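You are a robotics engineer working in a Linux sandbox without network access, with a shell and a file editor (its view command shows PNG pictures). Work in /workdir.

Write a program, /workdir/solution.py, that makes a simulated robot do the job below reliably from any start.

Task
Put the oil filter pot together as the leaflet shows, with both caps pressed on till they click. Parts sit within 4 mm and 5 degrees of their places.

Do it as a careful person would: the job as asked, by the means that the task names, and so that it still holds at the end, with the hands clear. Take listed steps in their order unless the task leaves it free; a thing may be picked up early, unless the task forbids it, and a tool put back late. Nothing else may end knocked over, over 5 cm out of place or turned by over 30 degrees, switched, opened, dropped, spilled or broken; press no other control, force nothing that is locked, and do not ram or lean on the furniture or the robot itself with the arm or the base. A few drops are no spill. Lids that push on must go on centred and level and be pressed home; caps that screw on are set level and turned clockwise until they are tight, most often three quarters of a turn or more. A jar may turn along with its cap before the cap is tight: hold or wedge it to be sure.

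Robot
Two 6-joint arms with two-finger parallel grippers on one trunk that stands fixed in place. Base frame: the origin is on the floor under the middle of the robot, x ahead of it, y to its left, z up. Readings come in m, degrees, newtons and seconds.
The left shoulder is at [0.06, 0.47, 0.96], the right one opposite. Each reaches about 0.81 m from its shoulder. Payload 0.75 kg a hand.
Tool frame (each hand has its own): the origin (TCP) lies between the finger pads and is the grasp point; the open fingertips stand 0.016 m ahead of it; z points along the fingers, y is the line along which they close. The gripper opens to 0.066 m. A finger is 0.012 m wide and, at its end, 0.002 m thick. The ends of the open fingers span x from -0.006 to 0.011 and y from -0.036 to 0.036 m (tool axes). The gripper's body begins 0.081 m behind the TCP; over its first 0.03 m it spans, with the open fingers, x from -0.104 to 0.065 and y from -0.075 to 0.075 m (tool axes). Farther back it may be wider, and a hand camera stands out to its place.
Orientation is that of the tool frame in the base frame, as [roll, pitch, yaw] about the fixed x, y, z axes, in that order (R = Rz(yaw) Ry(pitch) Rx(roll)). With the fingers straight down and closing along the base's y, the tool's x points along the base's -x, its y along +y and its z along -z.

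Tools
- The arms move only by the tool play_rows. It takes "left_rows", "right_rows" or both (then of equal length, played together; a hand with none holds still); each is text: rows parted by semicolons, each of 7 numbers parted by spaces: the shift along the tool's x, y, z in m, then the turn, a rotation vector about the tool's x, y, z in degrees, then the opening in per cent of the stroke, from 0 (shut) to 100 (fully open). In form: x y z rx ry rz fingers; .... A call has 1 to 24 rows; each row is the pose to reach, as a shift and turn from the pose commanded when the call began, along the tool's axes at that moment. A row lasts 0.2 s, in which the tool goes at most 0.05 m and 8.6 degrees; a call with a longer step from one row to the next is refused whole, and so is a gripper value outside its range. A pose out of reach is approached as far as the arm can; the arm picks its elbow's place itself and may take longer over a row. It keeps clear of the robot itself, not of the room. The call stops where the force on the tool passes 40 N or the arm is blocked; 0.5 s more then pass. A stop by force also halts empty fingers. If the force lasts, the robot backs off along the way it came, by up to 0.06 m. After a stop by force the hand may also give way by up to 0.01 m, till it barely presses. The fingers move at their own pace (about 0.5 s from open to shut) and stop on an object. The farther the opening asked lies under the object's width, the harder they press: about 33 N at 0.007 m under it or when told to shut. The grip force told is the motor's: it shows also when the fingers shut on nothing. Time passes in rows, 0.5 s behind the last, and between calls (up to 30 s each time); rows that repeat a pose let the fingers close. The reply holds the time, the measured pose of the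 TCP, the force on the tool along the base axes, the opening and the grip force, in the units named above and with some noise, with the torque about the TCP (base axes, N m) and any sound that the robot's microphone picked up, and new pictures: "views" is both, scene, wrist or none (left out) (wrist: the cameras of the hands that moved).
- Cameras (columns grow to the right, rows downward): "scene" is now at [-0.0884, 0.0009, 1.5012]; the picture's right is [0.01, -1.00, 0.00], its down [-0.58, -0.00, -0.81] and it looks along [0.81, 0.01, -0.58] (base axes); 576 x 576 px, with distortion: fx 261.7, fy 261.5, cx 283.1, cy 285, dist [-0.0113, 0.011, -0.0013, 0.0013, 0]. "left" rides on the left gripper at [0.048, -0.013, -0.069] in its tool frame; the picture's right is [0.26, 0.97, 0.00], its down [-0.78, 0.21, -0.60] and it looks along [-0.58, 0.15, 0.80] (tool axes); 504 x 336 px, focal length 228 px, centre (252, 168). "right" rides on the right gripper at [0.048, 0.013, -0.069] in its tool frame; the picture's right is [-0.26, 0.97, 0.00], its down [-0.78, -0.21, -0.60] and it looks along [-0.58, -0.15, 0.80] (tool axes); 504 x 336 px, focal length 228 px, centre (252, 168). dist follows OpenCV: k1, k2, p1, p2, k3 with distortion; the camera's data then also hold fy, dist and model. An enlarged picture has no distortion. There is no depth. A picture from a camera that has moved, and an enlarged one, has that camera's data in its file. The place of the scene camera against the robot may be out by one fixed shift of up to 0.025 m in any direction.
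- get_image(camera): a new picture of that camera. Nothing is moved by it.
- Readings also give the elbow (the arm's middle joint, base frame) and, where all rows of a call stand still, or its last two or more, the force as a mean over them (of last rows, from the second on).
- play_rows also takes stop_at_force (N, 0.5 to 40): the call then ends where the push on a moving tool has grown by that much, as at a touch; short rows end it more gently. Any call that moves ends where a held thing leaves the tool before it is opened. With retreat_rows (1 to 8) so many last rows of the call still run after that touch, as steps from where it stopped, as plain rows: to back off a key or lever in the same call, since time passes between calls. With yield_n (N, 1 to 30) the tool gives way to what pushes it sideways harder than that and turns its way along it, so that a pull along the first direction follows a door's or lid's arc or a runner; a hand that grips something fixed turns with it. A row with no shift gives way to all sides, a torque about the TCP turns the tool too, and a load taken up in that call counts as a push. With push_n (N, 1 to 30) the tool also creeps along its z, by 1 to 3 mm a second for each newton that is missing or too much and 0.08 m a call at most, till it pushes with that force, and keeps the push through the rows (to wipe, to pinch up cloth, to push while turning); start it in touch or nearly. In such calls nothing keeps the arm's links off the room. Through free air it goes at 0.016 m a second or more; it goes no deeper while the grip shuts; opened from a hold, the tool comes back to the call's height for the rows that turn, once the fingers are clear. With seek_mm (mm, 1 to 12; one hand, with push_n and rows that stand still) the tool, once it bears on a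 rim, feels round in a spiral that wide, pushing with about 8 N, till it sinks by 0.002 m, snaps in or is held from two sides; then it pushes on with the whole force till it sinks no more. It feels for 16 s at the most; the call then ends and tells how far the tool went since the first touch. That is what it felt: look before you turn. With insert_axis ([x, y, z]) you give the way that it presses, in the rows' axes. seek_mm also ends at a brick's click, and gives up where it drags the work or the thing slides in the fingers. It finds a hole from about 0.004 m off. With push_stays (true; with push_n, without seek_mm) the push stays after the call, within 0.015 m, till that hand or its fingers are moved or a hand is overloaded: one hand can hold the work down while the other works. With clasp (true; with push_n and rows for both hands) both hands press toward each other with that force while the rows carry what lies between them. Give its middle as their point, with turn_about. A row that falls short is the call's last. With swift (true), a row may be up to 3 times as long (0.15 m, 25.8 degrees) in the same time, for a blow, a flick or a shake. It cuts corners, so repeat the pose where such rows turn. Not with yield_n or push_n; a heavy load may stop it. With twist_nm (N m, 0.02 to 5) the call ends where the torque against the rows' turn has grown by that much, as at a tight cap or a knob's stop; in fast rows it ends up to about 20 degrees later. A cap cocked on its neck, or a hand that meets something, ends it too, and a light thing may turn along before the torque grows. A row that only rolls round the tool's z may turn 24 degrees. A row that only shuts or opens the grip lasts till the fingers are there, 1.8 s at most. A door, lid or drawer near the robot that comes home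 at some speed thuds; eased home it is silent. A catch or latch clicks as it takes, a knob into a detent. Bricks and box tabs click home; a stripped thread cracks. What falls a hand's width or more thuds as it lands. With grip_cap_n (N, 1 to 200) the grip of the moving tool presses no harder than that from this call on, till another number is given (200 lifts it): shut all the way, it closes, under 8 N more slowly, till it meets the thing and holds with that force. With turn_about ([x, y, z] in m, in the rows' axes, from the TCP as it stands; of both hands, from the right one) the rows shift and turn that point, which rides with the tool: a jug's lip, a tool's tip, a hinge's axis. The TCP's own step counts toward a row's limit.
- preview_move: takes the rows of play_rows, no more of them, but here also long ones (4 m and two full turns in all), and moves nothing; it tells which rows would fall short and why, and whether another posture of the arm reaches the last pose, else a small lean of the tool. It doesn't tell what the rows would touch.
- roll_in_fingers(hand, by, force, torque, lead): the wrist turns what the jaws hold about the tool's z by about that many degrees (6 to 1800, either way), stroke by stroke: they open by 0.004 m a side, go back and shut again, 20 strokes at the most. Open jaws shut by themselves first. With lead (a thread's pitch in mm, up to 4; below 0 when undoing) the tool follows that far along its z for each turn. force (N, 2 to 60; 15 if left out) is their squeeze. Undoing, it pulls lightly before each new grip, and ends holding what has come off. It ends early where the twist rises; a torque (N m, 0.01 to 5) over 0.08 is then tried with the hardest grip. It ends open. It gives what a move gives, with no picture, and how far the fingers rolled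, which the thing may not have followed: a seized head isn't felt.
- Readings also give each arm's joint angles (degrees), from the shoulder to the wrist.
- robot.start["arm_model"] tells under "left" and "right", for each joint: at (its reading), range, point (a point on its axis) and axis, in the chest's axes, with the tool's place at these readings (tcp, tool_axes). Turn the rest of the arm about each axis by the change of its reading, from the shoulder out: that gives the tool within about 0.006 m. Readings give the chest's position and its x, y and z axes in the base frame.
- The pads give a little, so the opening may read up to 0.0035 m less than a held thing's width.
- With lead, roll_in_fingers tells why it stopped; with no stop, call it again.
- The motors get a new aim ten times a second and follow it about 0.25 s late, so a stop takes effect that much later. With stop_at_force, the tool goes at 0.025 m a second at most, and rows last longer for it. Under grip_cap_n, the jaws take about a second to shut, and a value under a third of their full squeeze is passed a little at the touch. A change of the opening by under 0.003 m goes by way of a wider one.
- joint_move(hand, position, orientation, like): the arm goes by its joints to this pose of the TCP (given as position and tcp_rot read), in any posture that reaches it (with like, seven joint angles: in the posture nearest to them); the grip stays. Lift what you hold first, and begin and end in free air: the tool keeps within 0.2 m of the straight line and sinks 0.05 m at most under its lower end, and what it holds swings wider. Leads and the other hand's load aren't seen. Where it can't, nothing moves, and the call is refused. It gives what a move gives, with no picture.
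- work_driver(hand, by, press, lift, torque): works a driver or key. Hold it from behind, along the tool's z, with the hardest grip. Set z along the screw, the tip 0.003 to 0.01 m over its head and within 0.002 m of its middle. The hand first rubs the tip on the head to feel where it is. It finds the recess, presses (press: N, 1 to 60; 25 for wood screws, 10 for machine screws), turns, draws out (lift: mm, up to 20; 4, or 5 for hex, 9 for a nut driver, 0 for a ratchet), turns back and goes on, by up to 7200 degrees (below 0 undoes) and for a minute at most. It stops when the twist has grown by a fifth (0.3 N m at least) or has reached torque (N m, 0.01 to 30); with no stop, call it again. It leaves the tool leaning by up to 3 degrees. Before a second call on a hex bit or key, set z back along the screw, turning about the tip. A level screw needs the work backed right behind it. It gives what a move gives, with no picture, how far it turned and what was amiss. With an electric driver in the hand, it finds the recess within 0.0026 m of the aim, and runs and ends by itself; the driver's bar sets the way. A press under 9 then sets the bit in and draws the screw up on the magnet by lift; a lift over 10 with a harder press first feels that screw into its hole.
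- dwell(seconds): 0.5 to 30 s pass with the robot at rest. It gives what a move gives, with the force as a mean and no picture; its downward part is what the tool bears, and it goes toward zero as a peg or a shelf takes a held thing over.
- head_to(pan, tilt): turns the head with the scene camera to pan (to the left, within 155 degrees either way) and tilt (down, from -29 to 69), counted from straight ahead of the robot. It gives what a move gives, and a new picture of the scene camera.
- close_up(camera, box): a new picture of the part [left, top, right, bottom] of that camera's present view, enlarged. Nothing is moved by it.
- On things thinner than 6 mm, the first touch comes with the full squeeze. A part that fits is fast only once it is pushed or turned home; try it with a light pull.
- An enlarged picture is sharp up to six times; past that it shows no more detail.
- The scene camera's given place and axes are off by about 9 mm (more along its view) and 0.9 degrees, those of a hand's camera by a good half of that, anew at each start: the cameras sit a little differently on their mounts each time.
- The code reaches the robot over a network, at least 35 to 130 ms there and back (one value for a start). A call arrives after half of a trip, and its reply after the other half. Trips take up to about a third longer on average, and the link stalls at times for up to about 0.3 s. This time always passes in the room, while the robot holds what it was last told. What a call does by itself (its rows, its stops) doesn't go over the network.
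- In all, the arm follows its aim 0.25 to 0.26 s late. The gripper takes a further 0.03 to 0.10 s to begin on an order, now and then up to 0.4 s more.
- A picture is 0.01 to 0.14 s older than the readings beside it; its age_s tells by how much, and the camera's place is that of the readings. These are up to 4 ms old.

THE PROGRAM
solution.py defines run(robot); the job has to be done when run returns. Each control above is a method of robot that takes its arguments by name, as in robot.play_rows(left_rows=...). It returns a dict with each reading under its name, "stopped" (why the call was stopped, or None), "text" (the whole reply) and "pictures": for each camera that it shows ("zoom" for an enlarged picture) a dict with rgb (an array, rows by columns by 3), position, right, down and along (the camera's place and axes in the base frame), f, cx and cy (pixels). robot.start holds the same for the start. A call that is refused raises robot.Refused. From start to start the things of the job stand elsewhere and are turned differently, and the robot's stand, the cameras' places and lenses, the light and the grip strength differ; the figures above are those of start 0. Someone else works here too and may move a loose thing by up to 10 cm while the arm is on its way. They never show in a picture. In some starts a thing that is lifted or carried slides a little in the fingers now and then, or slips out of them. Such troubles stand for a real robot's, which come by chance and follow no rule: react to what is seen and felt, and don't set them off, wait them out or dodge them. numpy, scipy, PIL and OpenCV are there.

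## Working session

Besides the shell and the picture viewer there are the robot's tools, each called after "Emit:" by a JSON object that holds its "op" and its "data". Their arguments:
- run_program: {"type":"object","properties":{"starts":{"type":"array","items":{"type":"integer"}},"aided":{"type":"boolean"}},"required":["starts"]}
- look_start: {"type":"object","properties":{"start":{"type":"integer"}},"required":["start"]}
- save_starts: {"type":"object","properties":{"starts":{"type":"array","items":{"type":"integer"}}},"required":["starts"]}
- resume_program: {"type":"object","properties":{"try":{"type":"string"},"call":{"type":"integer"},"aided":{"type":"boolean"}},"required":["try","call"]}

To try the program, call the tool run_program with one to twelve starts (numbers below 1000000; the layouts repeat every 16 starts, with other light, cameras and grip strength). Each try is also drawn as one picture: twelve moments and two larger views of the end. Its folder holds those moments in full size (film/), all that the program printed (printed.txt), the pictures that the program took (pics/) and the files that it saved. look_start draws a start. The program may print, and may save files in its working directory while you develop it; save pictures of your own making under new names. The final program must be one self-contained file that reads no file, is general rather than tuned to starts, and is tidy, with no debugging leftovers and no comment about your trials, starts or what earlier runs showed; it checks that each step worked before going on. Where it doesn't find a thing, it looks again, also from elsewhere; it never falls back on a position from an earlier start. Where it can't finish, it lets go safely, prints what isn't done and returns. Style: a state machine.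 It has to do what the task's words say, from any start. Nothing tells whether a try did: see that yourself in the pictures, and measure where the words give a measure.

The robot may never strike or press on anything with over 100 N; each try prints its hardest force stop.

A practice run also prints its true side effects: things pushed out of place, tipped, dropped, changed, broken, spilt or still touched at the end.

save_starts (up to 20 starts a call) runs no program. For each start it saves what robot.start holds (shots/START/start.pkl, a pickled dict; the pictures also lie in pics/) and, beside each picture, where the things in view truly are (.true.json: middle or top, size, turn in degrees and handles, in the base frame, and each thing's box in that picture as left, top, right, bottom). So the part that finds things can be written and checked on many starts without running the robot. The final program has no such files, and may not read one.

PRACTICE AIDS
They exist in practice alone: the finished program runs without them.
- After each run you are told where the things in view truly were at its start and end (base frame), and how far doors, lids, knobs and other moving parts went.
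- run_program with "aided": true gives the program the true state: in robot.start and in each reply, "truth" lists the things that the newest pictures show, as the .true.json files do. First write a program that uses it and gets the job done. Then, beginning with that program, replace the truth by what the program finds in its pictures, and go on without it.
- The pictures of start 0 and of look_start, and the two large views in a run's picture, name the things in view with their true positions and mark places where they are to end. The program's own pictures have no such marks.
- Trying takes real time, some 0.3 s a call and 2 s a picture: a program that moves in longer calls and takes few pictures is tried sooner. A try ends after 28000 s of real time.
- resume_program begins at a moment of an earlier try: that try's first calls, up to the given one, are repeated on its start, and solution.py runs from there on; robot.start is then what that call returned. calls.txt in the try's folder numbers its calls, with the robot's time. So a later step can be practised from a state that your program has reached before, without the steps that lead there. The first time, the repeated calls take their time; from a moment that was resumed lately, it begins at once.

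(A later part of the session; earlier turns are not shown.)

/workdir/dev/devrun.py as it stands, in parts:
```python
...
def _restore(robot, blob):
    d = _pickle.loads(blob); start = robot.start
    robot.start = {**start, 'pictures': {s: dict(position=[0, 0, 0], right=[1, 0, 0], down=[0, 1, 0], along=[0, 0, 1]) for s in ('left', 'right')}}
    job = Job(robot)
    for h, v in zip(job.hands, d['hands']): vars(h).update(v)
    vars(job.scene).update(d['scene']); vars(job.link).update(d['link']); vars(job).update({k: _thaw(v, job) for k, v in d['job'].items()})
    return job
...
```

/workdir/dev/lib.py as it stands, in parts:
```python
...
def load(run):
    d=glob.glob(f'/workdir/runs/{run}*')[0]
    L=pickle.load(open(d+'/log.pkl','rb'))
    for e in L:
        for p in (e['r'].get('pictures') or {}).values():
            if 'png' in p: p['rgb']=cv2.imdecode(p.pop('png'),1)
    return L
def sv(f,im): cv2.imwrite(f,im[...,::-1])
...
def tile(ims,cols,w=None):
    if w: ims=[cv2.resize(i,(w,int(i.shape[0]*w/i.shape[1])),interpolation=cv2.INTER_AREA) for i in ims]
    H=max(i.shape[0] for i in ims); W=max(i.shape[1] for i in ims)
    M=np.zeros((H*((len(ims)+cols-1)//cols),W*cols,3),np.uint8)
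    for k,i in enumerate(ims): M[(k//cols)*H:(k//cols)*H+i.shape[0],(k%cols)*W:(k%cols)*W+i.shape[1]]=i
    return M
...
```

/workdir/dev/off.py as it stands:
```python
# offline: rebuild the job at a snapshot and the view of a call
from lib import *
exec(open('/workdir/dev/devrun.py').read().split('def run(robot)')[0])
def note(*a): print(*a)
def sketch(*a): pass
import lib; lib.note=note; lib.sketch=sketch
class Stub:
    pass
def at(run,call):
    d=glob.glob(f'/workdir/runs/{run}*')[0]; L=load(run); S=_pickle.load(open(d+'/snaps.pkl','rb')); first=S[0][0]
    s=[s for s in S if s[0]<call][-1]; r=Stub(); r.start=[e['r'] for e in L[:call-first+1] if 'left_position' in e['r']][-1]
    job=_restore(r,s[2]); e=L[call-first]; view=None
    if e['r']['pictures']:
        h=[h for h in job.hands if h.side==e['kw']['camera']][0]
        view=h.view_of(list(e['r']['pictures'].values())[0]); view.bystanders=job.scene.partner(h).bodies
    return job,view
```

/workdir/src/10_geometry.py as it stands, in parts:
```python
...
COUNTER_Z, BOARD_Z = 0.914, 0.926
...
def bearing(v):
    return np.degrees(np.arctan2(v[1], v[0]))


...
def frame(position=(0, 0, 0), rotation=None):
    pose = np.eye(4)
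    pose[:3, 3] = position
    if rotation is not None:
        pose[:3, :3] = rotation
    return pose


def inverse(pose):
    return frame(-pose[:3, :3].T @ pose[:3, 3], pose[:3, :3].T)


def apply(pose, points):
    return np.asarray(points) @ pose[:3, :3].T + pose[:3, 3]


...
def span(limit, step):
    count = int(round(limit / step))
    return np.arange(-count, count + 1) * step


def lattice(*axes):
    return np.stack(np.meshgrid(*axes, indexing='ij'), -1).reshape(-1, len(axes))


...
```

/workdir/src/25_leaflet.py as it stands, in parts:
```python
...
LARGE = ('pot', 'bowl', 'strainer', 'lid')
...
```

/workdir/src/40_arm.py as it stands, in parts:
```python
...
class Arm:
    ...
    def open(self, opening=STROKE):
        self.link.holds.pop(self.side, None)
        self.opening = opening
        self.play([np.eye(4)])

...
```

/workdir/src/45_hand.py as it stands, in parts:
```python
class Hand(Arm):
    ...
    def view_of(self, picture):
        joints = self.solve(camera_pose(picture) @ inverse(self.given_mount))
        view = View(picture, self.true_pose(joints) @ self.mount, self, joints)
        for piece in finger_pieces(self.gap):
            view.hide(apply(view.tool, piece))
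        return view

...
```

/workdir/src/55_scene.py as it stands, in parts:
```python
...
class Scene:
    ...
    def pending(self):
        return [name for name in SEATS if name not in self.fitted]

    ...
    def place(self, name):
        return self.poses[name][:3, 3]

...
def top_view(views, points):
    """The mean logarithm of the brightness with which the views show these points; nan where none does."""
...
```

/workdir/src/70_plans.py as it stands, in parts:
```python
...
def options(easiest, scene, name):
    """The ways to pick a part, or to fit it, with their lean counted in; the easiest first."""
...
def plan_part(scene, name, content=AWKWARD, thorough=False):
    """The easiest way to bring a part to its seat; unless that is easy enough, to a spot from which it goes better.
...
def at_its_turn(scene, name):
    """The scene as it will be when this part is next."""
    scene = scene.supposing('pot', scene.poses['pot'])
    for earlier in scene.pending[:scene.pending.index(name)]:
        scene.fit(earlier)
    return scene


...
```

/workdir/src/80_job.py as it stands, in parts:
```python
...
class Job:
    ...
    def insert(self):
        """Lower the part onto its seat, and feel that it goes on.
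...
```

```bash
cd /workdir; export OMP_NUM_THREADS=1 OPENBLAS_NUM_THREADS=1; tail -30 runs/029_start25/notes.txt | cut -c1-160; cat > /tmp/t25.py <<'EOF'
import sys; sys.path.insert(0,'/workdir/dev')
from off import *
run='029_start25'; L=load(run); S=pickle.load(open(glob.glob(f'/workdir/runs/{run}*')[0]+'/snaps.pkl','rb'))
def snap(i):
    class Rb: start={**L[0]['r'],**S[i][3]}
    return _restore(Rb,S[i][2])
for i,s in enumerate(S):
    if s[1]=='CHOOSE' and (s[0] in (25,43) or s[0]>150):
        job=snap(i); sc=job.scene
        print(s[0],'board',sc.board[:3,3].round(3),round(bearing(sc.board[:,0]),1),'goal',None if job.pot_goal is None else job.pot_goal[:3,3].round(3), 'pot',sc.place('pot').round(3),round(bearing(sc.poses['pot'][:,0])))
        if not sc.lost:
          for name in sc.pending[-3:]:
            later=at_its_turn(sc,name)
            fits=options(easiest_fit,later,name); picks=options(easiest_pick,later,name); p=plan_part(later,name)
            print('  ',name,'fits',[(o.hand.side,round(o.cost,1)) for o in fits[:4]],'picks',[(o.hand.side,round(o.cost,1)) for o in picks[:3]],'plan',p and (p.hand.side,p.final,round(p.cost,1),p.goal[:3,3].round(3)))
EOF
python3 /tmp/t25.py
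```

```text
162    left strainer sup 0.66 0.57 seen 0.47 [ 1.4  0.5 -0.2 -0.1  0. ]
162    left bowl sup 0.00 0.00 seen 0.00 [0. 0. 0. 0. 0.]
163    right strainer sup 0.84 0.79 seen 0.86 [ 5.5  2.9  1.1  0.6 -0.2]
163    right bowl sup 0.92 0.86 seen 0.65 [ 7.   3.4 -1.7  0.1  0. ]
163 measured [0, 0, 1] [ 26.7 -23.5   0.1] 163.6 0.9
166    left strainer sup 0.68 0.59 seen 0.48 [ 0.1 -0.3 -0.3 -0.3 -0. ]
166    left bowl sup 0.00 0.00 seen 0.00 [0. 0. 0. 0. 0.]
167    right strainer sup 0.77 0.73 seen 0.84 [ 3.9  2.1  1.7  0.5 -0.2]
167    right bowl sup 0.96 0.91 seen 0.35 [ 4.3  3.   1.2  0.4 -0.1]
167 measured [0, 0, 1] [-0.3  1.  -0. ] 135.2 0.2
167 == INSERT 682s cpu 89
168 inserted False 116.0 115 [4.9, -2.3, 0.1] [-0.5 -0.4  0. ] False
169 nudged [-0.4 -0.4  0. ] 115.6
170 nudged [ 0.3 -0.6  0. ] 115.8
171 nudged [ 0.7  0.  -0. ] 116.3
172 nudged [ 0.   0.3 -0. ] 116.2
172 == RELEASE 694s cpu 89
174 == INSPECT 698s cpu 89
176    left strainer sup 0.80 0.74 seen 0.60 [ 0.1 -0.1 -0.1 -0.7  0.6]
176    left bowl sup 0.00 0.00 seen 0.00 [0. 0. 0. 0. 0.]
177    right strainer sup 0.88 0.86 seen 1.00 [ 3.6  2.   2.5  0.6 -0.1]
177    right bowl sup 0.00 0.00 seen 0.00 [3.5 2.2 2.6 0.  0. ]
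177 measured [0, 0, 1] [ 0.2  0.5 -0. ] 114.5 0.3
177 SITS strainer True False
177 == CHOOSE 702s cpu 89
177 == GIVE_UP 702s cpu 89
177 == WITHDRAW 702s cpu 89
177 go left 1 11
178 go right 1 20
179 END there is no way to bring the lid to its placeTraceback (most recent call last):
  File "/tmp/t25.py", line 9, in <module>
    job=snap(i); sc=job.scene
  File "/tmp/t25.py", line 6, in snap
    return _restore(Rb,S[i][2])
           ^^^^^^^^
NameError: name '_restore' is not defined
```

```bash
cd /workdir; export OMP_NUM_THREADS=1 OPENBLAS_NUM_THREADS=1; cat >> dev/off.py <<'EOF'
def snaps(run):
    d=glob.glob(f'/workdir/runs/{run}*')[0]; L=load(run); S=_pickle.load(open(d+'/snaps.pkl','rb'))
    def snap(i):
        r=Stub(); r.start={**L[0]['r'],**S[i][3]}
        return _restore(r,S[i][2])
    return L,S,snap
EOF
cat > /tmp/t25.py <<'EOF'
import sys; sys.path.insert(0,'/workdir/dev')
from off import *
L,S,snap=snaps('029_start25')
for i,s in enumerate(S):
    if s[1]=='CHOOSE' and (s[0] in (25,43) or s[0]>150):
        job=snap(i); sc=job.scene
        print(s[0],'board',sc.board[:3,3].round(3),round(bearing(sc.board[:,0]),1),'goal',None if job.pot_goal is None else job.pot_goal[:3,3].round(3), 'pot',sc.place('pot').round(3),round(bearing(sc.poses['pot'][:,0])))
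        if not sc.lost:
          for name in sc.pending[-3:]:
            later=at_its_turn(sc,name)
            fits=options(easiest_fit,later,name); picks=options(easiest_pick,later,name); p=plan_part(later,name)
            print('  ',name,'fits',[(o.hand.side,round(o.cost,1)) for o in fits[:4]],'picks',[(o.hand.side,round(o.cost,1)) for o in picks[:3]],'plan',p and (p.hand.side,p.final,round(p.cost,1),p.goal[:3,3].round(3)))
EOF
python3 /tmp/t25.py; cat dev/lib.py | head -40
```

```text
25 board [0.392 0.235 0.926] 1.0 goal None pot [0.414 0.116 0.926] 90
   strainer fits [('left', 0.1), ('left', 0.3), ('left', 0.3), ('left', 0.6)] picks [('right', 0.6), ('right', 0.7), ('right', 0.7)] plan ('left', True, 2.8, array([0.414, 0.116, 1.04 ]))
   lid fits [('left', 0.3), ('left', 0.6), ('left', 0.7), ('left', 1.0)] picks [] plan None
   spout cap fits [('left', 0.0), ('left', 0.0), ('left', 0.1), ('left', 0.1)] picks [('left', 0.7), ('left', 0.7), ('left', 0.7)] plan ('left', True, 0.7, array([0.414, 0.221, 1.028]))
43 board [0.392 0.235 0.926] 1.0 goal None pot [0.356 0.217 0.928] 80
   strainer fits [('left', 0.0), ('left', 0.0), ('left', 0.1), ('left', 0.1)] picks [('right', 0.6), ('right', 0.7), ('right', 0.7)] plan ('left', True, 2.8, array([0.356, 0.217, 1.042]))
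   lid fits [('left', 0.0), ('left', 0.0), ('left', 0.1), ('left', 0.1)] picks [] plan None
   spout cap fits [('left', 0.0), ('left', 0.0), ('left', 0.1), ('left', 0.1)] picks [('left', 0.7), ('left', 0.7), ('left', 0.7)] plan ('left', True, 0.7, array([0.374, 0.321, 1.03 ]))
177 board [0.392 0.235 0.926] 1.0 goal None pot [0.355 0.214 0.928] 80
   lid fits [('left', 0.0), ('left', 0.0), ('left', 0.1), ('left', 0.1)] picks [] plan None
   spout cap fits [('left', 0.0), ('left', 0.0), ('left', 0.1), ('left', 0.1)] picks [('left', 0.7), ('left', 0.7), ('left', 0.7)] plan ('left', True, 0.7, array([0.374, 0.318, 1.03 ]))
import glob,pickle,sys,os,time
for f in sorted(glob.glob('/workdir/src/*.py')): exec(compile(open(f).read(),f,'exec'))
def note(*a): print(*a)
def sketch(*a): pass
def load(run):
    d=glob.glob(f'/workdir/runs/{run}*')[0]
    L=pickle.load(open(d+'/log.pkl','rb'))
    for e in L:
        for p in (e['r'].get('pictures') or {}).values():
            if 'png' in p: p['rgb']=cv2.imdecode(p.pop('png'),1)
    return L
def sv(f,im): cv2.imwrite(f,im[...,::-1])
def dots(v,Xs,k=1,col=(0,255,0),im=None):
    if im is None: im=cv2.resize(v.rgb,None,fx=k,fy=k,interpolation=cv2.INTER_CUBIC)
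    for X in Xs:
        for u in (v.project(X)+.5)*k-.5:
            if np.all(np.abs(u)<5000): cv2.circle(im,(int(u[0]*16),int(u[1]*16)),10,col,-1,cv2.LINE_AA,4)
    return im
def tile(ims,cols,w=None):
    if w: ims=[cv2.resize(i,(w,int(i.shape[0]*w/i.shape[1])),interpolation=cv2.INTER_AREA) for i in ims]
    H=max(i.shape[0] for i in ims); W=max(i.shape[1] for i in ims)
    M=np.zeros((H*((len(ims)+cols-1)//cols),W*cols,3),np.uint8)
    for k,i in enumerate(ims): M[(k//cols)*H:(k//cols)*H+i.shape[0],(k%cols)*W:(k%cols)*W+i.shape[1]]=i
    return M
np.set_printoptions(suppress=True,linewidth=200,legacy='1.25')
```

```bash
cd /workdir; export OMP_NUM_THREADS=1 OPENBLAS_NUM_THREADS=1; cat dev/sur.py; ls runs | tr '\n' ' '; cat src/30_vision.py
```

```text
# sur.py RUN: replay the first survey
from lib import *
import lib
L=load(sys.argv[1])
class Replay:
    class Refused(Exception): pass
    def __init__(s): s.start=L[0]['r']; s.i=0
    def __getattr__(s,name):
        def call(**kw):
            s.i+=1; assert L[s.i]['name']==name,(s.i,name); return L[s.i]['r']
        return call
old=lib.rough_sightings; seen=set()
def rough(view,name):
    r=old(view,name)
    if (id(view),name) not in seen:
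        seen.add((id(view),name))
        for s in r: print('  view',job.scene.surveyed.index(view),view.hand.side,name,(s.pose[:3,3]*1000).round(),'sup %.2f seen %.2f tilt %.1f'%(s.fit.support,s.fit.seen,tilt_of(s.pose)))
    return r
lib.rough_sightings=rough
fl=Scene.find_large
def f(s,v): fl(s,v); print('found',{n:(p[:2,3]*1000).round().tolist() for n,p in s.poses.items()},[h.errors[:6].round(1) for h in s.hands])
Scene.find_large=f
job=Job(Replay()); job.calibrate()
try: job.survey()
except AssertionError as e: print('diverged',e)
sv('/tmp/a.png',tile([v.rgb for v in job.scene.surveyed if len(sys.argv)<3 or v.hand.side==sys.argv[2]],4,420))
002_start1 003_start0 004_start11 005_start3 006_start11 007_start0 008_start0 008_start10 008_start13 008_start9 009_start11 010_start14 011_start14 011_start3 012_start3 013_start11 014_start11 015_start11 016_start11 017_start11 018_start11 019_start1 020_start1 021_start1 022_start0 023_start13 024_start4 025_start15 025_start2 026_start5 026_start6 026_start7 027_start12 027_start23 027_start8 028_start16 028_start19 028_start26 028_start29 029_start25 029_start27 029_start30 029_start45 

# ---------------------------------------------------------------- pictures

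def camera_pose(picture):
    u, _, vt = np.linalg.svd(np.column_stack([picture['right'], picture['down'], picture['along']]))
    return frame(picture['position'], u @ vt)


class Lens:
    """A pinhole camera at some pose, with a mask of what its own fingers hide."""

    def __init__(self, focal, centre, size, pose):
        self.focal, self.centre, self.size, self.pose = focal, np.array(centre), np.array(size), pose
        self.hidden = np.zeros(self.size[::-1], np.uint8)

    @property
    def eye(self):
        return self.pose[:3, 3]

    def local(self, points):
        return (points - self.eye) @ self.pose[:3, :3]

    def project(self, points):
        p = self.local(points)
        return self.centre + self.focal * p[..., :2] / np.maximum(p[..., 2:], 1e-3)

    def pixel_size(self, point):
        return max(self.local(point)[2], 0.03) / self.focal

    def frames(self, pixels, border=3):
        return ((pixels > border) & (pixels < self.size - 1 - border)).all(-1)

    def index(self, pixels):
        pixels = np.clip(np.rint(pixels), 0, self.size - 1).astype(np.int32)
        return pixels[..., 1], pixels[..., 0]

    def shows(self, pixels):
        return self.frames(pixels) & (self.hidden[self.index(pixels)] == 0)

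    def hide(self, corners, margin=3):
        """Mask the convex body with these corners."""
        corners = corners[self.local(corners)[:, 2] > 0.004]
        if len(corners) > 2:
            hull = cv2.convexHull(np.clip(self.project(corners), -20000, 20000).astype(np.int32))
            cv2.fillConvexPoly(self.hidden, hull, 1)
            cv2.polylines(self.hidden, [hull], True, 1, 2 * margin + 1)


class View(Lens):
    """A hand's picture, with its colour gradients."""

    BINS = 12

    def __init__(self, picture, pose, hand, joints):
        self.rgb, self.hand, self.joints = picture['rgb'], hand, joints
        super().__init__(picture['f'], (picture['cx'] - 0.5, picture['cy'] - 0.5), self.rgb.shape[1::-1], pose)
        tone = cv2.GaussianBlur(np.sqrt(self.rgb.astype(np.float32) / 255 + 0.02), (0, 0), 1.1)
        self.gx = cv2.Sobel(tone, cv2.CV_32F, 1, 0, scale=1 / 8)
        self.gy = cv2.Sobel(tone, cv2.CV_32F, 0, 1, scale=1 / 8)
        self.grain = max(0.002, float(np.percentile(np.sqrt((self.gx ** 2 + self.gy ** 2).sum(2))[::3, ::3], 35)))
        self.bystanders = []
        self._maps = {}

    @property
    def tool(self):
        return self.pose @ inverse(self.hand.mount)

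    def coarse(self, point, pixel):
        """The view with no finer pixels than this at a point."""
        share = self.pixel_size(point) / max(pixel, 1e-9)
        if share > 0.9:
            return self
        rgb = cv2.resize(self.rgb, None, fx=share, fy=share, interpolation=cv2.INTER_AREA)
        cx, cy = (self.centre + 0.5) * share
        view = View(dict(rgb=rgb, f=self.focal * share, cx=cx, cy=cy), self.pose, self.hand, self.joints)
        view.hidden = cv2.resize(self.hidden, rgb.shape[1::-1], interpolation=cv2.INTER_NEAREST)
        view.bystanders, view.grain = self.bystanders, min(view.grain, self.grain)
        return view

    def normals(self, points, tangents):
        pixels = self.project(points)
        along = unit(self.project(points + 1e-4 * tangents) - pixels + 1e-12)
        return pixels, np.stack([along[..., 1], -along[..., 0]], -1)

    def colours(self, points):
        pixels = self.project(points)
        return self.rgb[self.index(pixels[self.shows(pixels)])].astype(float)

    def strength(self, slope):
        """How surely a gradient of this size is an edge, from 0 to 1."""
        excess = np.maximum(slope - 2 * self.grain, 0)
        return excess / (excess + 2 * self.grain)

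    def edge_maps(self, slack):
        """For each direction, a map of the edges that lie within some pixels."""
        if slack not in self._maps:
            xx, yy, xy = (self.gx ** 2).sum(2), (self.gy ** 2).sum(2), (self.gx * self.gy).sum(2)
            direction, slope = 0.5 * np.arctan2(2 * xy, xx - yy), np.sqrt(xx + yy)
            u, v = np.meshgrid(*(np.arange(n, dtype=np.float32) for n in self.size))
            du, dv = np.cos(direction), np.sin(direction)
            crest = np.ones(slope.shape, bool)
            for side in (1, -1):
                crest &= slope >= cv2.remap(slope, u + side * du, v + side * dv, cv2.INTER_LINEAR)
            sure = self.strength(slope) * crest * (self.hidden == 0)
            sure[:2] = sure[-2:] = sure[:, :2] = sure[:, -2:] = 0
            maps = []
            for k in range(self.BINS):
                agree = np.clip((np.cos(2 * (direction - k * np.pi / self.BINS)) - 0.7) / 0.2, 0, 1)
                near = cv2.dilate((sure * agree).astype(np.float32), np.ones((2 * slack + 1,) * 2, np.uint8))
                near = cv2.GaussianBlur(near, (0, 0), 0.4 + 0.4 * slack)
                maps.append(near - 0.7 * cv2.blur(near, (8 * slack + 9,) * 2))
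            self._maps[slack] = np.stack(maps)
        return self._maps[slack]

    def edge_scores(self, points, tangents, shifts, slack):
        """How well an outline lies on edges after each of the shifts."""
        maps = self.edge_maps(slack)
        normals = self.normals(points + shifts.mean(0), tangents)[1]
        bins = np.rint(np.arctan2(normals[:, 1], normals[:, 0]) / np.pi * self.BINS).astype(int) % self.BINS
        offsets = (bins * maps[0].size).astype(np.int32)
        points, scores = self.local(points).astype(np.float32), []
        for chunk in np.array_split((shifts @ self.pose[:3, :3]).astype(np.float32), len(shifts) // 500 + 1):
            scale = np.float32(self.focal) / np.maximum(points[:, 2] + chunk[:, 2:], np.float32(1e-3))
            u, v = (np.clip((points[:, k] + chunk[:, k, None]) * scale + np.float32(self.centre[k] + 0.5),
                            0, float(self.size[k] - 1)).astype(np.int32) for k in (0, 1))
            scores.append(maps.take(offsets + v * int(self.size[0]) + u).mean(1))
        return np.concatenate(scores)

    def nearest_edges(self, pixels, normals, reach):
        """Offset along each normal to the likeliest edge, and how sure that edge is."""
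        steps = span(reach, 0.5)
        grid = (pixels[:, None] + steps[:, None] * normals[:, None]).astype(np.float32)
        gx, gy = (cv2.remap(g, grid[..., 0], grid[..., 1], cv2.INTER_CUBIC) for g in (self.gx, self.gy))
        nx, ny = normals[:, None, :1], normals[:, None, 1:]
        across = np.linalg.norm(gx * nx + gy * ny, axis=2)
        along = np.linalg.norm(gy * nx - gx * ny, axis=2)[:, 1:-1]
        before, middle, after = across[:, :-2], across[:, 1:-1], across[:, 2:]
        sure = self.strength(middle) * ((middle > before) & (middle >= after) & (middle > 2 * along))
        best = (np.arange(len(pixels)), (sure * np.exp(-2 * (steps[1:-1] / reach) ** 2)).argmax(1))
        bend = np.minimum(before[best] - 2 * middle[best] + after[best], -1e-9)
        return steps[1:-1][best[1]] + np.clip(0.25 * (before[best] - after[best]) / bend, -0.25, 0.25), sure[best]


@dataclass
class Fit:
    """A body's pose in a picture. support is the share of its visible outline that lies on edges, least that share in
    the weakest direction, and seen the share of the outline that is visible."""
    pose: np.ndarray
    support: float = 0.0
    seen: float = 0.0
    covariance: np.ndarray = None
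    least: float = 0.0

    @property
    def score(self):
        return self.support * np.sqrt(self.seen)

    @property
    def credible(self):
        return self.support > 0.5 and self.least > 0.2 and self.seen > 0.16


def fit_outline(view, outline, start, expected, spread, reaches):
    """Move a body until its outline lies on the picture's edges.

    outline(pose) gives the visible edge points and their directions in the body's frame, and the share of the
    whole outline that they make up. spread is how far the pose may lie from the expected one (m, degrees).
    """
    pose, stiffness = start.copy(), np.diag(1 / np.asarray(spread, float) ** 2)
    for reach in reaches:
        points, tangents, seen = outline(pose)
        if len(points) < 12:
            return Fit(pose)
        pixels, normals = view.normals(apply(pose, points), tangents @ pose[:3, :3].T)
        offsets, sure = view.nearest_edges(pixels, normals, reach)
        targets = pixels + offsets[:, None] * normals
        for _ in range(4):
            world = apply(pose, points)
            local = view.local(world)
            errors = ((view.project(world) - targets) * normals).sum(1)
            slant = -(normals * local[:, :2]).sum(1) / local[:, 2]
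            pull = (np.column_stack([normals, slant]) * view.focal / local[:, 2:]) @ view.pose[:3, :3].T
            jacobian = np.hstack([pull, np.radians(np.cross(world - pose[:3, 3], pull))])
            weights = sure / (1 + (errors / max(0.5, reach / 4)) ** 2) * min(1, 60 / len(points)) / 0.5 ** 2
            away = np.r_[pose[:3, 3] - expected[:3, 3], turn_vector(pose[:3, :3] @ expected[:3, :3].T)]
            covariance = np.linalg.inv(jacobian.T @ (weights[:, None] * jacobian) + stiffness)
            step = -covariance @ (jacobian.T @ (weights * errors) + stiffness @ away)
            pose = frame(pose[:3, 3] + step[:3], turn(step[3:]) @ pose[:3, :3])
    borne = np.minimum(1.6 * sure, 1) * np.exp(-(errors / 1.2) ** 2)
    facing = (normals @ circle(1, 0, 24)[:12, :2].T) ** 4 + 1e-3
    return Fit(pose, borne.mean(), seen, covariance, (borne @ facing / facing.sum(0)).min())


def peaks(places, scores, count, apart):
    """The best-scoring places, no two of them close together."""
    chosen, left = [], np.argsort(-scores)[:20000]
    while len(left) and len(chosen) < count:
        chosen.append(left[0])
        left = left[np.linalg.norm(places[left] - places[left[0]], axis=1) > apart]
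    return chosen
```

```bash
cd /workdir; export OMP_NUM_THREADS=1 OPENBLAS_NUM_THREADS=1; cat > dev/surv.py <<'EOF'
# surveyed(run): the job after the first survey, with its views, rebuilt from the snapshots
from off import *
def surveyed(run):
    L,S,snap=snaps(run); i=next(i for i,s in enumerate(S) if s[1]=='CHOOSE'); job=snap(i); views=[]
    a=next(s[0] for s in S if s[1]=='SURVEY')
    for c in range(a+1,S[i][0]+1):
        e=L[c]
        if e['r']['pictures']:
            h=[h for h in job.hands if h.side==e['kw']['camera']][0]
            job.link.readings=[x['r'] for x in L[:c+1] if 'left_position' in x['r']][-1]
            v=h.view_of(list(e['r']['pictures'].values())[0]); v.bystanders=[]; v.call=c; views.append(v)
    job.scene.surveyed=views
    return job,views
RUNS=[os.path.basename(d) for d in sorted(glob.glob('/workdir/runs/0*')) if int(os.path.basename(d)[:3])>=21]
EOF
cat > /tmp/b.py <<'EOF'
import sys; sys.path.insert(0,'/workdir/dev')
from surv import *
ims=[]
for run in RUNS:
    try: job,views=surveyed(run)
    except Exception as e: print(run,'skip',repr(e)[:80]); continue
    sc=job.scene; b=inverse(sc.board)
    print(run,len(views),'board',(sc.board[:2,3]*1000).round(),round(bearing(sc.board[:,0]),1),{n:(apply(b,sc.place(n))[:2]*1000).round().tolist() for n in LARGE if n in sc.poses})
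    if run in ('029_start25','029_start27','029_start30','029_start45','028_start26','028_start16'):
        across,along=span(.25,.002),span(.75,.002); origin=frame((*sc.place('pot')[:2],BOARD_Z))
        light=top_view(views,apply(origin,lattice(across,along,[0]))).reshape(len(across),-1)
        im=np.nan_to_num((np.exp(light)-20)).clip(0,255).astype(np.uint8)[::-1,::-1]; im=np.ascontiguousarray(np.dstack([im]*3))
        c=apply(inverse(origin)@sc.board,np.array([[1,1,0],[1,-1,0],[-1,-1,0],[-1,1,0]])*[.1,.47,0]); u=np.c_[(.75-c[:,1])/.002,(.25-c[:,0])/.002].astype(np.int32)
        cv2.polylines(im,[u],True,(0,255,0),1); cv2.putText(im,run,(5,15),0,.5,(255,255,0)); ims.append(im)
sv('/tmp/a.png',tile(ims,2))
EOF
python3 /tmp/b.py
```

```text
021_start1 9 board [445.  11.] 0.5 {'pot': [18.0, 10.0], 'bowl': [-54.0, 432.0], 'strainer': [-25.0, -214.0], 'lid': [-6.0, -413.0]}
022_start0 18 board [490. -38.] 0.5 {'pot': [18.0, 10.0], 'bowl': [19.0, 460.0], 'strainer': [-6.0, -223.0], 'lid': [37.0, -389.0]}
023_start13 9 board [545. 117.] -0.5 {'pot': [-52.0, 10.0], 'bowl': [-47.0, 447.0], 'strainer': [1.0, -218.0], 'lid': [-47.0, -405.0]}
024_start4 9 board [453.  63.] 1.5 {'pot': [18.0, 10.0], 'bowl': [-10.0, 423.0], 'strainer': [-54.0, -204.0], 'lid': [-1.0, -378.0]}
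025_start15 9 board [446. 107.] -0.5 {'pot': [20.0, 0.0], 'bowl': [38.0, 464.0], 'strainer': [2.0, -215.0], 'lid': [-2.0, -387.0]}
025_start2 9 board [395.  64.] -1.0 {'pot': [15.0, 10.0], 'bowl': [-54.0, 418.0], 'strainer': [0.0, -207.0], 'lid': [0.0, -379.0]}
026_start5 9 board [453.  27.] -1.5 {'pot': [17.0, 10.0], 'bowl': [-3.0, 428.0], 'strainer': [1.0, -209.0], 'lid': [-29.0, -398.0]}
026_start6 9 board [457. 112.] 2.0 {'pot': [17.0, 10.0], 'bowl': [-36.0, 419.0], 'strainer': [1.0, -208.0], 'lid': [-0.0, -380.0]}
026_start7 9 board [514.  -1.] 0.0 {'pot': [-25.0, 10.0], 'bowl': [51.0, 395.0], 'strainer': [4.0, -214.0], 'lid': [-11.0, -399.0]}
027_start12 9 board [394. 106.] 1.0 {'pot': [3.0, -20.0], 'bowl': [36.0, 431.0], 'strainer': [41.0, -209.0], 'lid': [1.0, -368.0]}
027_start23 9 board [518.  -4.] 0.0 {'pot': [-25.0, 10.0], 'bowl': [52.0, 395.0], 'strainer': [2.0, -214.0], 'lid': [-14.0, -398.0]}
027_start8 9 board [452. -42.] 1.0 {'pot': [15.0, 10.0], 'bowl': [56.0, 447.0], 'strainer': [2.0, -207.0], 'lid': [2.0, -379.0]}
028_start16 18 board [492. -37.] 0.5 {'pot': [15.0, 10.0], 'bowl': [16.0, 458.0], 'strainer': [-7.0, -222.0], 'lid': [37.0, -388.0]}
028_start19 9 board [443. 125.] 0.5 {'pot': [15.0, -10.0], 'bowl': [18.0, 451.0], 'strainer': [1.0, -226.0], 'lid': [-39.0, -411.0]}
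028_start26 9 board [492.  78.] -0.5 {'pot': [20.0, 10.0], 'bowl': [26.0, 444.0], 'strainer': [29.0, -197.0], 'lid': [-45.0, -388.0]}
028_start29 9 board [545. 117.] -0.5 {'pot': [-52.0, 10.0], 'bowl': [-47.0, 451.0], 'strainer': [2.0, -219.0], 'lid': [-46.0, -407.0]}
029_start25 9 board [392. 235.] 1.0 {'pot': [20.0, -120.0], 'bowl': [43.0, 334.0], 'strainer': [-0.0, -335.0], 'lid': [-31.0, -530.0]}
029_start27 9 board [402. 238.] 0.0 {'pot': [15.0, -130.0], 'bowl': [-49.0, 284.0], 'strainer': [-4.0, -348.0], 'lid': [-9.0, -520.0]}
029_start30 9 board [431. -23.] 0.5 {'pot': [15.0, 0.0], 'bowl': [69.0, 400.0], 'strainer': [1.0, -215.0], 'lid': [35.0, -398.0]}
029_start45 18 board [544. 121.] -0.5 {'pot': [-50.0, 10.0], 'bowl': [-48.0, 450.0], 'strainer': [3.0, -222.0], 'lid': [-46.0, -409.0]}
```

View /tmp/a.png

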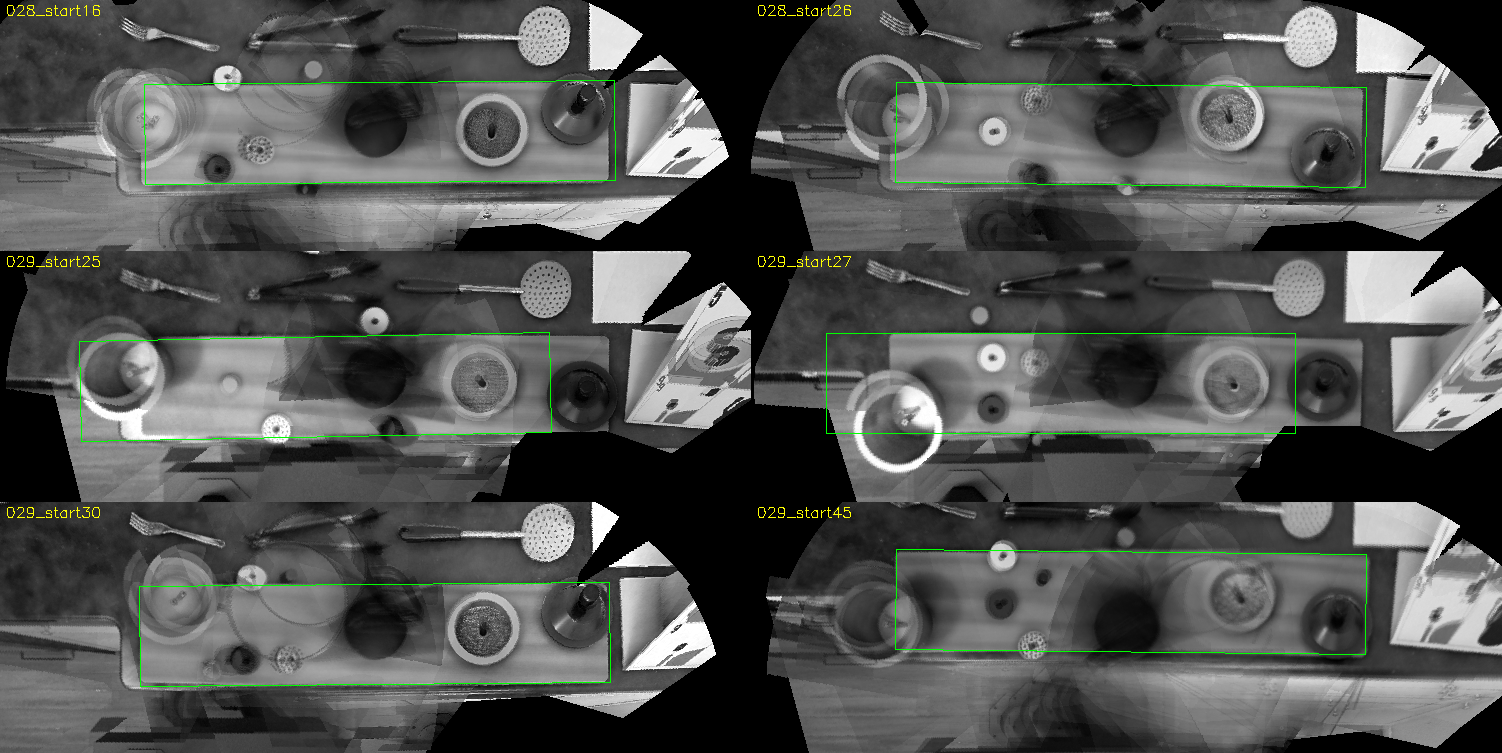

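```bash
cd /workdir; cat src/20_shapes.py src/25_leaflet.py; cat dev/ed.py dev/mk.sh
```

```text
# ---------------------------------------------------------------- shapes of the parts and of the hands

# Distances beyond this one all count the same.
FAR = 0.04


class Body:
    """A solid that lies within a ball round its middle. Points are given in its own frame."""

    middle, ball = np.zeros(3), 0.0

    def distance(self, points):
        raise NotImplementedError

    def blocks(self, points, eyes, slack, step=1.2 * MM):
        """Which points the body hides from an eye, or each from its own."""
        lengths = np.linalg.norm(eyes - points, axis=1)
        rays, to_middle = (eyes - points) / lengths[:, None], self.middle - points
        nearest = (to_middle * rays).sum(1)
        near = ((to_middle ** 2).sum(1) - nearest ** 2 < self.ball ** 2) & (nearest > -self.ball)
        steps = np.clip(nearest[near, None] + span(self.ball, step), 0, lengths[near, None])
        blocked = np.zeros(len(points), bool)
        blocked[near] = (self.distance(points[near, None] + steps[..., None] * rays[near, None]) < slack).any(1)
        return blocked


class Shape(Body):
    """A turned body, given in mm from the middle of its foot.

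    profile is its section as (radius, height), rims are its circular edges, walls its upright cylinder faces as
    (radius, bottom, top), tubes what sticks out of it in its x-z plane as (from, to, radius), ripple the depth
    of the flutes round it, and bead the radius to which its first rim is rolled.
    """

    CELL, BORDER = 0.5 * MM, 0.06

    def __init__(self, profile, rims, walls=(), tubes=(), ripple=0, bead=0):
        profile, self.ripple, self.bead = np.array(profile) * MM, ripple * MM, bead * MM
        self.radius, self.height = profile.max(0)
        self.foot_radius = profile[profile[:, 1] == 0, 0].max()
        self.rims = np.array(rims) * MM
        self.tubes = [(np.array(a) * MM, np.array(b) * MM, r * MM) for a, b, r in tubes]
        self.sides = [(UP * low * MM, UP * high * MM, r * MM) for r, low, high in walls] + self.tubes
        self.extent = max([self.radius] + [np.hypot(*b[:2]) + r for _, b, r in self.tubes])
        self.middle, self.ball = UP * self.height / 2, np.hypot(self.extent, self.height / 2)
        self.skin = np.vstack([circle(r, z, int(r / 0.002) + 6) for r, z in profile if r > 0.7 * self.radius]
                              + [sample_line(a, b, 6)[0] for a, b, _ in self.tubes])
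        cells = (np.array([self.height + 2 * self.BORDER, self.radius + self.BORDER]) / self.CELL).astype(int)
        solid = np.zeros(cells, np.uint8)
        cv2.fillPoly(solid, [np.rint((profile + [0, self.BORDER]) / self.CELL).astype(np.int32)], 1)
        outside, inside = (cv2.distanceTransform(m, cv2.DIST_L2, 5) for m in (1 - solid, solid))
        self.depths = (outside - np.maximum(inside - 1, 0)) * self.CELL

    def distance(self, points):
        """Signed distance from the surface."""
        (rows, columns), x, y, z = self.depths.shape, points[..., 0], points[..., 1], points[..., 2]
        row = np.clip((z + self.BORDER) / self.CELL + 0.5, 0, rows - 1).astype(np.int32)
        column = np.minimum(np.sqrt(x * x + y * y) / self.CELL + 0.5, columns - 1).astype(np.int32)
        distance = self.depths.take(row * columns + column)
        if self.tubes:
            near = (np.abs(y) < FAR) & (np.abs(x) < self.extent + FAR) & (z < self.height + FAR)
            x, y, z, least = x[near], y[near], z[near], distance[near]
            for (x0, _, z0), (x1, _, z1), radius in ((a.tolist(), b.tolist(), r) for a, b, r in self.tubes):
                share = np.clip(((x - x0) * (x1 - x0) + (z - z0) * (z1 - z0)) / ((x1 - x0) ** 2 + (z1 - z0) ** 2), 0, 1)
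                away = np.sqrt((x - x0 - share * (x1 - x0)) ** 2 + y * y + (z - z0 - share * (z1 - z0)) ** 2)
                least = np.minimum(least, away - radius)
            distance[near] = least
        return distance

    def edges(self, eye, spacing):
        """Points on the rims and on the outlines of the round faces as seen from an eye, with their directions."""
        pieces = []
        for radius, height in self.rims:
            angles = np.linspace(0, 2 * np.pi, int(np.clip(2 * np.pi * radius / spacing, 12, 100)), endpoint=False)
            c, s = np.cos(angles), np.sin(angles)
            pieces.append((np.column_stack([radius * c, radius * s, height + 0 * c]), np.column_stack([-s, c, 0 * c])))
        points, tangents = join(pieces + side_lines(self.sides, eye, spacing))
        free = ~self.blocks(points, eye, -0.4 * MM)
        if not self.bead:
            return points[free], tangents[free]
        rolled = np.arange(len(points)) < len(pieces[0][0])
        core, outward = points - UP * self.bead, unit(np.cross(tangents, eye - points) + 1e-12)
        inner, outer = rolled & free, rolled & free & (outward[:, 2] > -0.2)
        return join([((core - self.bead * outward)[inner], tangents[inner]), ((core + self.bead * outward)[outer], tangents[outer]),
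                     (points[free & ~rolled], tangents[free & ~rolled])])


def side_lines(cylinders, eye, spacing):
    """Points and directions along the straight outlines of cylinders, as seen from an eye."""
    pieces = [(np.zeros((0, 3)), np.zeros((0, 3)))]
    for a, b, radius in cylinders:
        axis = unit(b - a)
        toward = eye - a - (eye - a) @ axis * axis
        cosine = radius / np.linalg.norm(toward)
        count = int(min(np.linalg.norm(np.cross(b - a, unit(eye - a))) / spacing, 15))
        for side in (1, -1) if cosine < 0.9 and count else ():
            out = radius * (cosine * unit(toward) + side * np.sqrt(1 - cosine ** 2) * np.cross(axis, unit(toward)))
            pieces.append(sample_line(a + out, b + out, count))
    return pieces


def ring(height, ripple=0):
    radius, hole = 27 - ripple / 4, 7.5 - ripple / 2
    return Shape([(7.5, 0), (27, 0), (27, height), (7.5, height)], [(radius, height), (radius, 0), (hole, height)],
                 [(radius, 0, height)], ripple=ripple)


def cap(radius, height):
    return Shape([(0, 0), (radius, 0), (radius, height), (0, height)], [(radius - 0.2, height - 0.2), (radius, 0)],
                 [(radius, 0, height)])


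SPOUT_OUT, SPOUT_TOP = 105.5, 117
POT_BODY = dict(profile=[(0, 0), (62, 0), (65.7, 3), (65.7, 124.5), (62.4, 124.5), (62.4, 3), (0, 3)],
                rims=[(64.5, 125), (65, 2.5)], walls=[(65.7, 6, 118)], bead=1.5)
POT_TUBES = [((66, 0, 22), (SPOUT_OUT, 0, 55), 7), ((SPOUT_OUT, 0, 55), (SPOUT_OUT, 0, SPOUT_TOP - 6), 7),
             ((-66, 0, 30), (-104, 0, 35), 6.6), ((-108.5, 0, 40), (-108.5, 0, 93), 6.6),
             ((-66, 0, 101), (-102, 0, 101), 6.6)]
SHAPES = {
    'pot': Shape(**POT_BODY, tubes=POT_TUBES),
    'bowl': Shape([(0, 0), (53, 0), (60.5, 34), (60.5, 69), (69, 69), (69, 72), (58.1, 72), (58.1, 34), (51, 4), (6, 4),
                   (6, 46), (4, 52.3), (0, 52.3)], [(69, 72), (58.1, 72), (51, 4), (4, 52.3), (53, 0)], [(6, 8, 42)]),
    'support disc': ring(9),
    'felt ring': ring(10),
    'cartridge': ring(18, 1.1),
    'clamp cap': cap(17, 14),
    'strainer': Shape([(0, 0), (53, 0), (56.5, 13.5), (69, 13.5), (69, 16.5), (53.8, 16.5), (51, 2), (6.7, 2), (6.7, 30),
                       (0, 30)], [(69, 16.5), (53.8, 16.5), (10.9, 2)], [(6.7, 5, 27)]),
    'lid': Shape([(0, 0), (52, 0), (52, 7.1), (69, 7.1), (69, 10.2), (53.8, 10.2), (32.7, 28.5), (8, 28.5), (8, 38),
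                  (14.7, 38), (14.7, 51), (0, 51)], [(69, 10.2), (53.8, 10.2), (14.3, 49.5)], [(14.7, 39, 49)]),
    'spout cap': cap(11.5, 18),
    'spout': Shape([(0, 0), (7, 0), (7, SPOUT_TOP - 3), (5.75, SPOUT_TOP), (0, SPOUT_TOP)],
                   [(5.75, SPOUT_TOP), (4.52, SPOUT_TOP)], [(6.9, 85, SPOUT_TOP - 4)], ripple=0.2),
}
# The shapes without what depends on their turn.
BODIES = {**SHAPES, 'pot': Shape(**POT_BODY)}
# The room that a part may take up once it has been moved.
ROAMING = {name: cap(shape.extent / MM + 100, shape.height / MM) for name, shape in SHAPES.items()}

# A finger's sections in the tool frame: z, least and most x, and how far its two faces lie outside the opening.
FINGER = np.array([(16, -2, 8, 0, 2.5), (-20, -14, 15.5, 3, 16), (-36, -19, 19, 4, 24), (-46, -25, 27, 6, 27),
                   (-56, -28, 26, 7, 27), (-81, -20, 12, 8, 28)]) * MM
# The boxes of the hand's body: rail, camera, housing and wrist.
HAND_BOXES = np.array([[(-30, 35), (-75, 75), (-112, -81)], [(36, 65), (-27, 27), (-88, -58)],
                       [(-104, -45), (-25, 25), (-145, -81)], [(-40, 40), (-40, 40), (-230, -112)]]) * MM
FOREARM_SHAPE = cap(42, 300)
PINCH_X, TIP_Z = 2.8 * MM, 16 * MM


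class HandShape(Body):
    """A hand with its fingers some way apart. skin holds points on its surface, and padding their margins."""

    middle, ball = np.array([0, 0, -0.1]), 0.145

    def __init__(self, gap):
        self.gap = gap
        depths = np.arange(TIP_Z, FINGER[-1, 0], -0.005)
        x0, x1, t0, t1 = self.section(depths)
        fingers = np.vstack([np.column_stack([x, side * (gap / 2 + t), depths]) for side in (1, -1)
                             for x, t in ((x0, t0), (x0, t1), (x1, t0), (x1, t1), ((x0 + x1) / 2, t1))])
        grids = [lattice(*[np.linspace(a, b, int((b - a) / 0.018) + 2) for a, b in box]) for box in HAND_BOXES]
        body = np.vstack([grid[box_distance(grid, box) > -1e-6] for grid, box in zip(grids, HAND_BOXES)])
        self.skin, self.padding = np.vstack([fingers, body]), np.r_[np.zeros(len(fingers)), np.full(len(body), 4 * MM)]

    @staticmethod
    def section(depths):
        return [np.interp(-depths, -FINGER[:, 0], column) for column in FINGER.T[1:]]

    def distance(self, points):
        x, out, z = points[..., 0], np.abs(points[..., 1]) - self.gap / 2, points[..., 2]
        x0, x1, t0, t1 = self.section(z)
        fingers = reduce(np.maximum, [x0 - x, x - x1, t0 - out, out - t1, z - TIP_Z, FINGER[-1, 0] - z])
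        return reduce(np.minimum, [fingers] + [box_distance(points, box) for box in HAND_BOXES])


@lru_cache(maxsize=None)
def hand_shape(millimetres):
    return HandShape(millimetres * MM)


def finger_pieces(gap):
    """The fingers as convex bodies, each given by its corners."""
    pieces = []
    for side in (1, -1):
        sections = [lattice((x0, x1), side * (gap / 2 + np.array([t0, t1])), [z]) for z, x0, x1, t0, t1 in FINGER]
        pieces += [np.vstack(pair) for pair in zip(sections, sections[1:])]
    return pieces


def finger_outline(gap):
    """The straight edges by which the hand's camera sees the fingertips."""
    pieces = []
    for side in (1, -1):
        near, far, inner, corner, outer = np.array(
            [(7.7, 0, 16), (-2, 0, 16), (-14.8, 3.6, -20), (7.7, 2.3, 16), (15.3, 17.6, -20)]) * MM + [0, gap / 2, 0]
        flip = np.array([1, side, 1])
        pieces += [sample_line(a * flip, b * flip, n) for a, b, n in ((near, far, 8), (far, inner, 20), (corner, outer, 20))]
    return join(pieces)


# ---------------------------------------------------------------- the leaflet: what goes where, in which order

@dataclass(frozen=True)
class Seat:
    """The part that takes another, and how much play that one has on it. Heights are those of its foot above the pot's
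    foot, in mm: when it is home, when it first could touch, and the highest from which it may slide home by itself."""
    host: str
    play: float
    home: float
    entry: float
    release: float = None
    out: float = 0


SEATS = {
    'bowl': Seat('pot', 8, 55.5, 124.5),
    'support disc': Seat('bowl', 3.5, 59.5, 107.8, 100),
    'felt ring': Seat('bowl', 3.5, 68.5, 107.8, 100),
    'cartridge': Seat('bowl', 3.5, 78.5, 107.8, 100),
    'clamp cap': Seat('bowl', 3.2, 97, 107.8),
    'strainer': Seat('bowl', 5, 114, 127.5),
    'lid': Seat('strainer', 1.8, 123.4, 130.5),
    'spout cap': Seat('spout', 2, 102, SPOUT_TOP, out=SPOUT_OUT),
}
LARGE = ('pot', 'bowl', 'strainer', 'lid')
SMALL = ('support disc', 'felt ring', 'cartridge', 'clamp cap', 'spout cap')
CAPS = ('clamp cap', 'spout cap')
# How far above its entry a part is brought in, in mm.
HEADROOM = 20


def home_height(name):
    return SEATS[name].home if name in SEATS else 0


def seat_pose(pot, name, height=None):
    return pot @ frame(np.array([SEATS[name].out, 0, SEATS[name].home if height is None else height]) * MM)
def edit(f,*pairs):
    f='/workdir/src/'+f if not f.startswith('/') else f; s=open(f).read()
    for p in pairs:
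        if len(p)==2: assert p[0] in s,p[0]; s=s.replace(p[0],p[1],1)
        else: i=s.index(p[0]); j=s.index(p[1],i) if p[1] else len(s); s=s[:i]+p[2]+s[j:]
    open(f,'w').write(s)
#!/bin/bash
# usage: mk.sh [-r RUN CALL [STATE]] [extra.py ...]
cd /workdir; : > /tmp/resume.py
if [ "$1" = "-r" ]; then python3 - "$2" "$3" > /tmp/resume.py <<'P'
import sys,glob,pickle,base64
S=pickle.load(open(glob.glob(f'/workdir/runs/{sys.argv[1]}*')[0]+'/snaps.pkl','rb'))
c,_,st=sys.argv[2].partition(':')
s=[s for s in S if s[0]==int(c) and (not st or s[1]==st)][0]; print('RESUME = %r'%base64.b64encode(pickle.dumps(s))); print('resume',s[:2],file=sys.stderr)
P
shift 3; fi
cat src/*.py "$@" /tmp/resume.py dev/devrun.py > solution.py; python3 -c "import ast;ast.parse(open('solution.py').read())"
```

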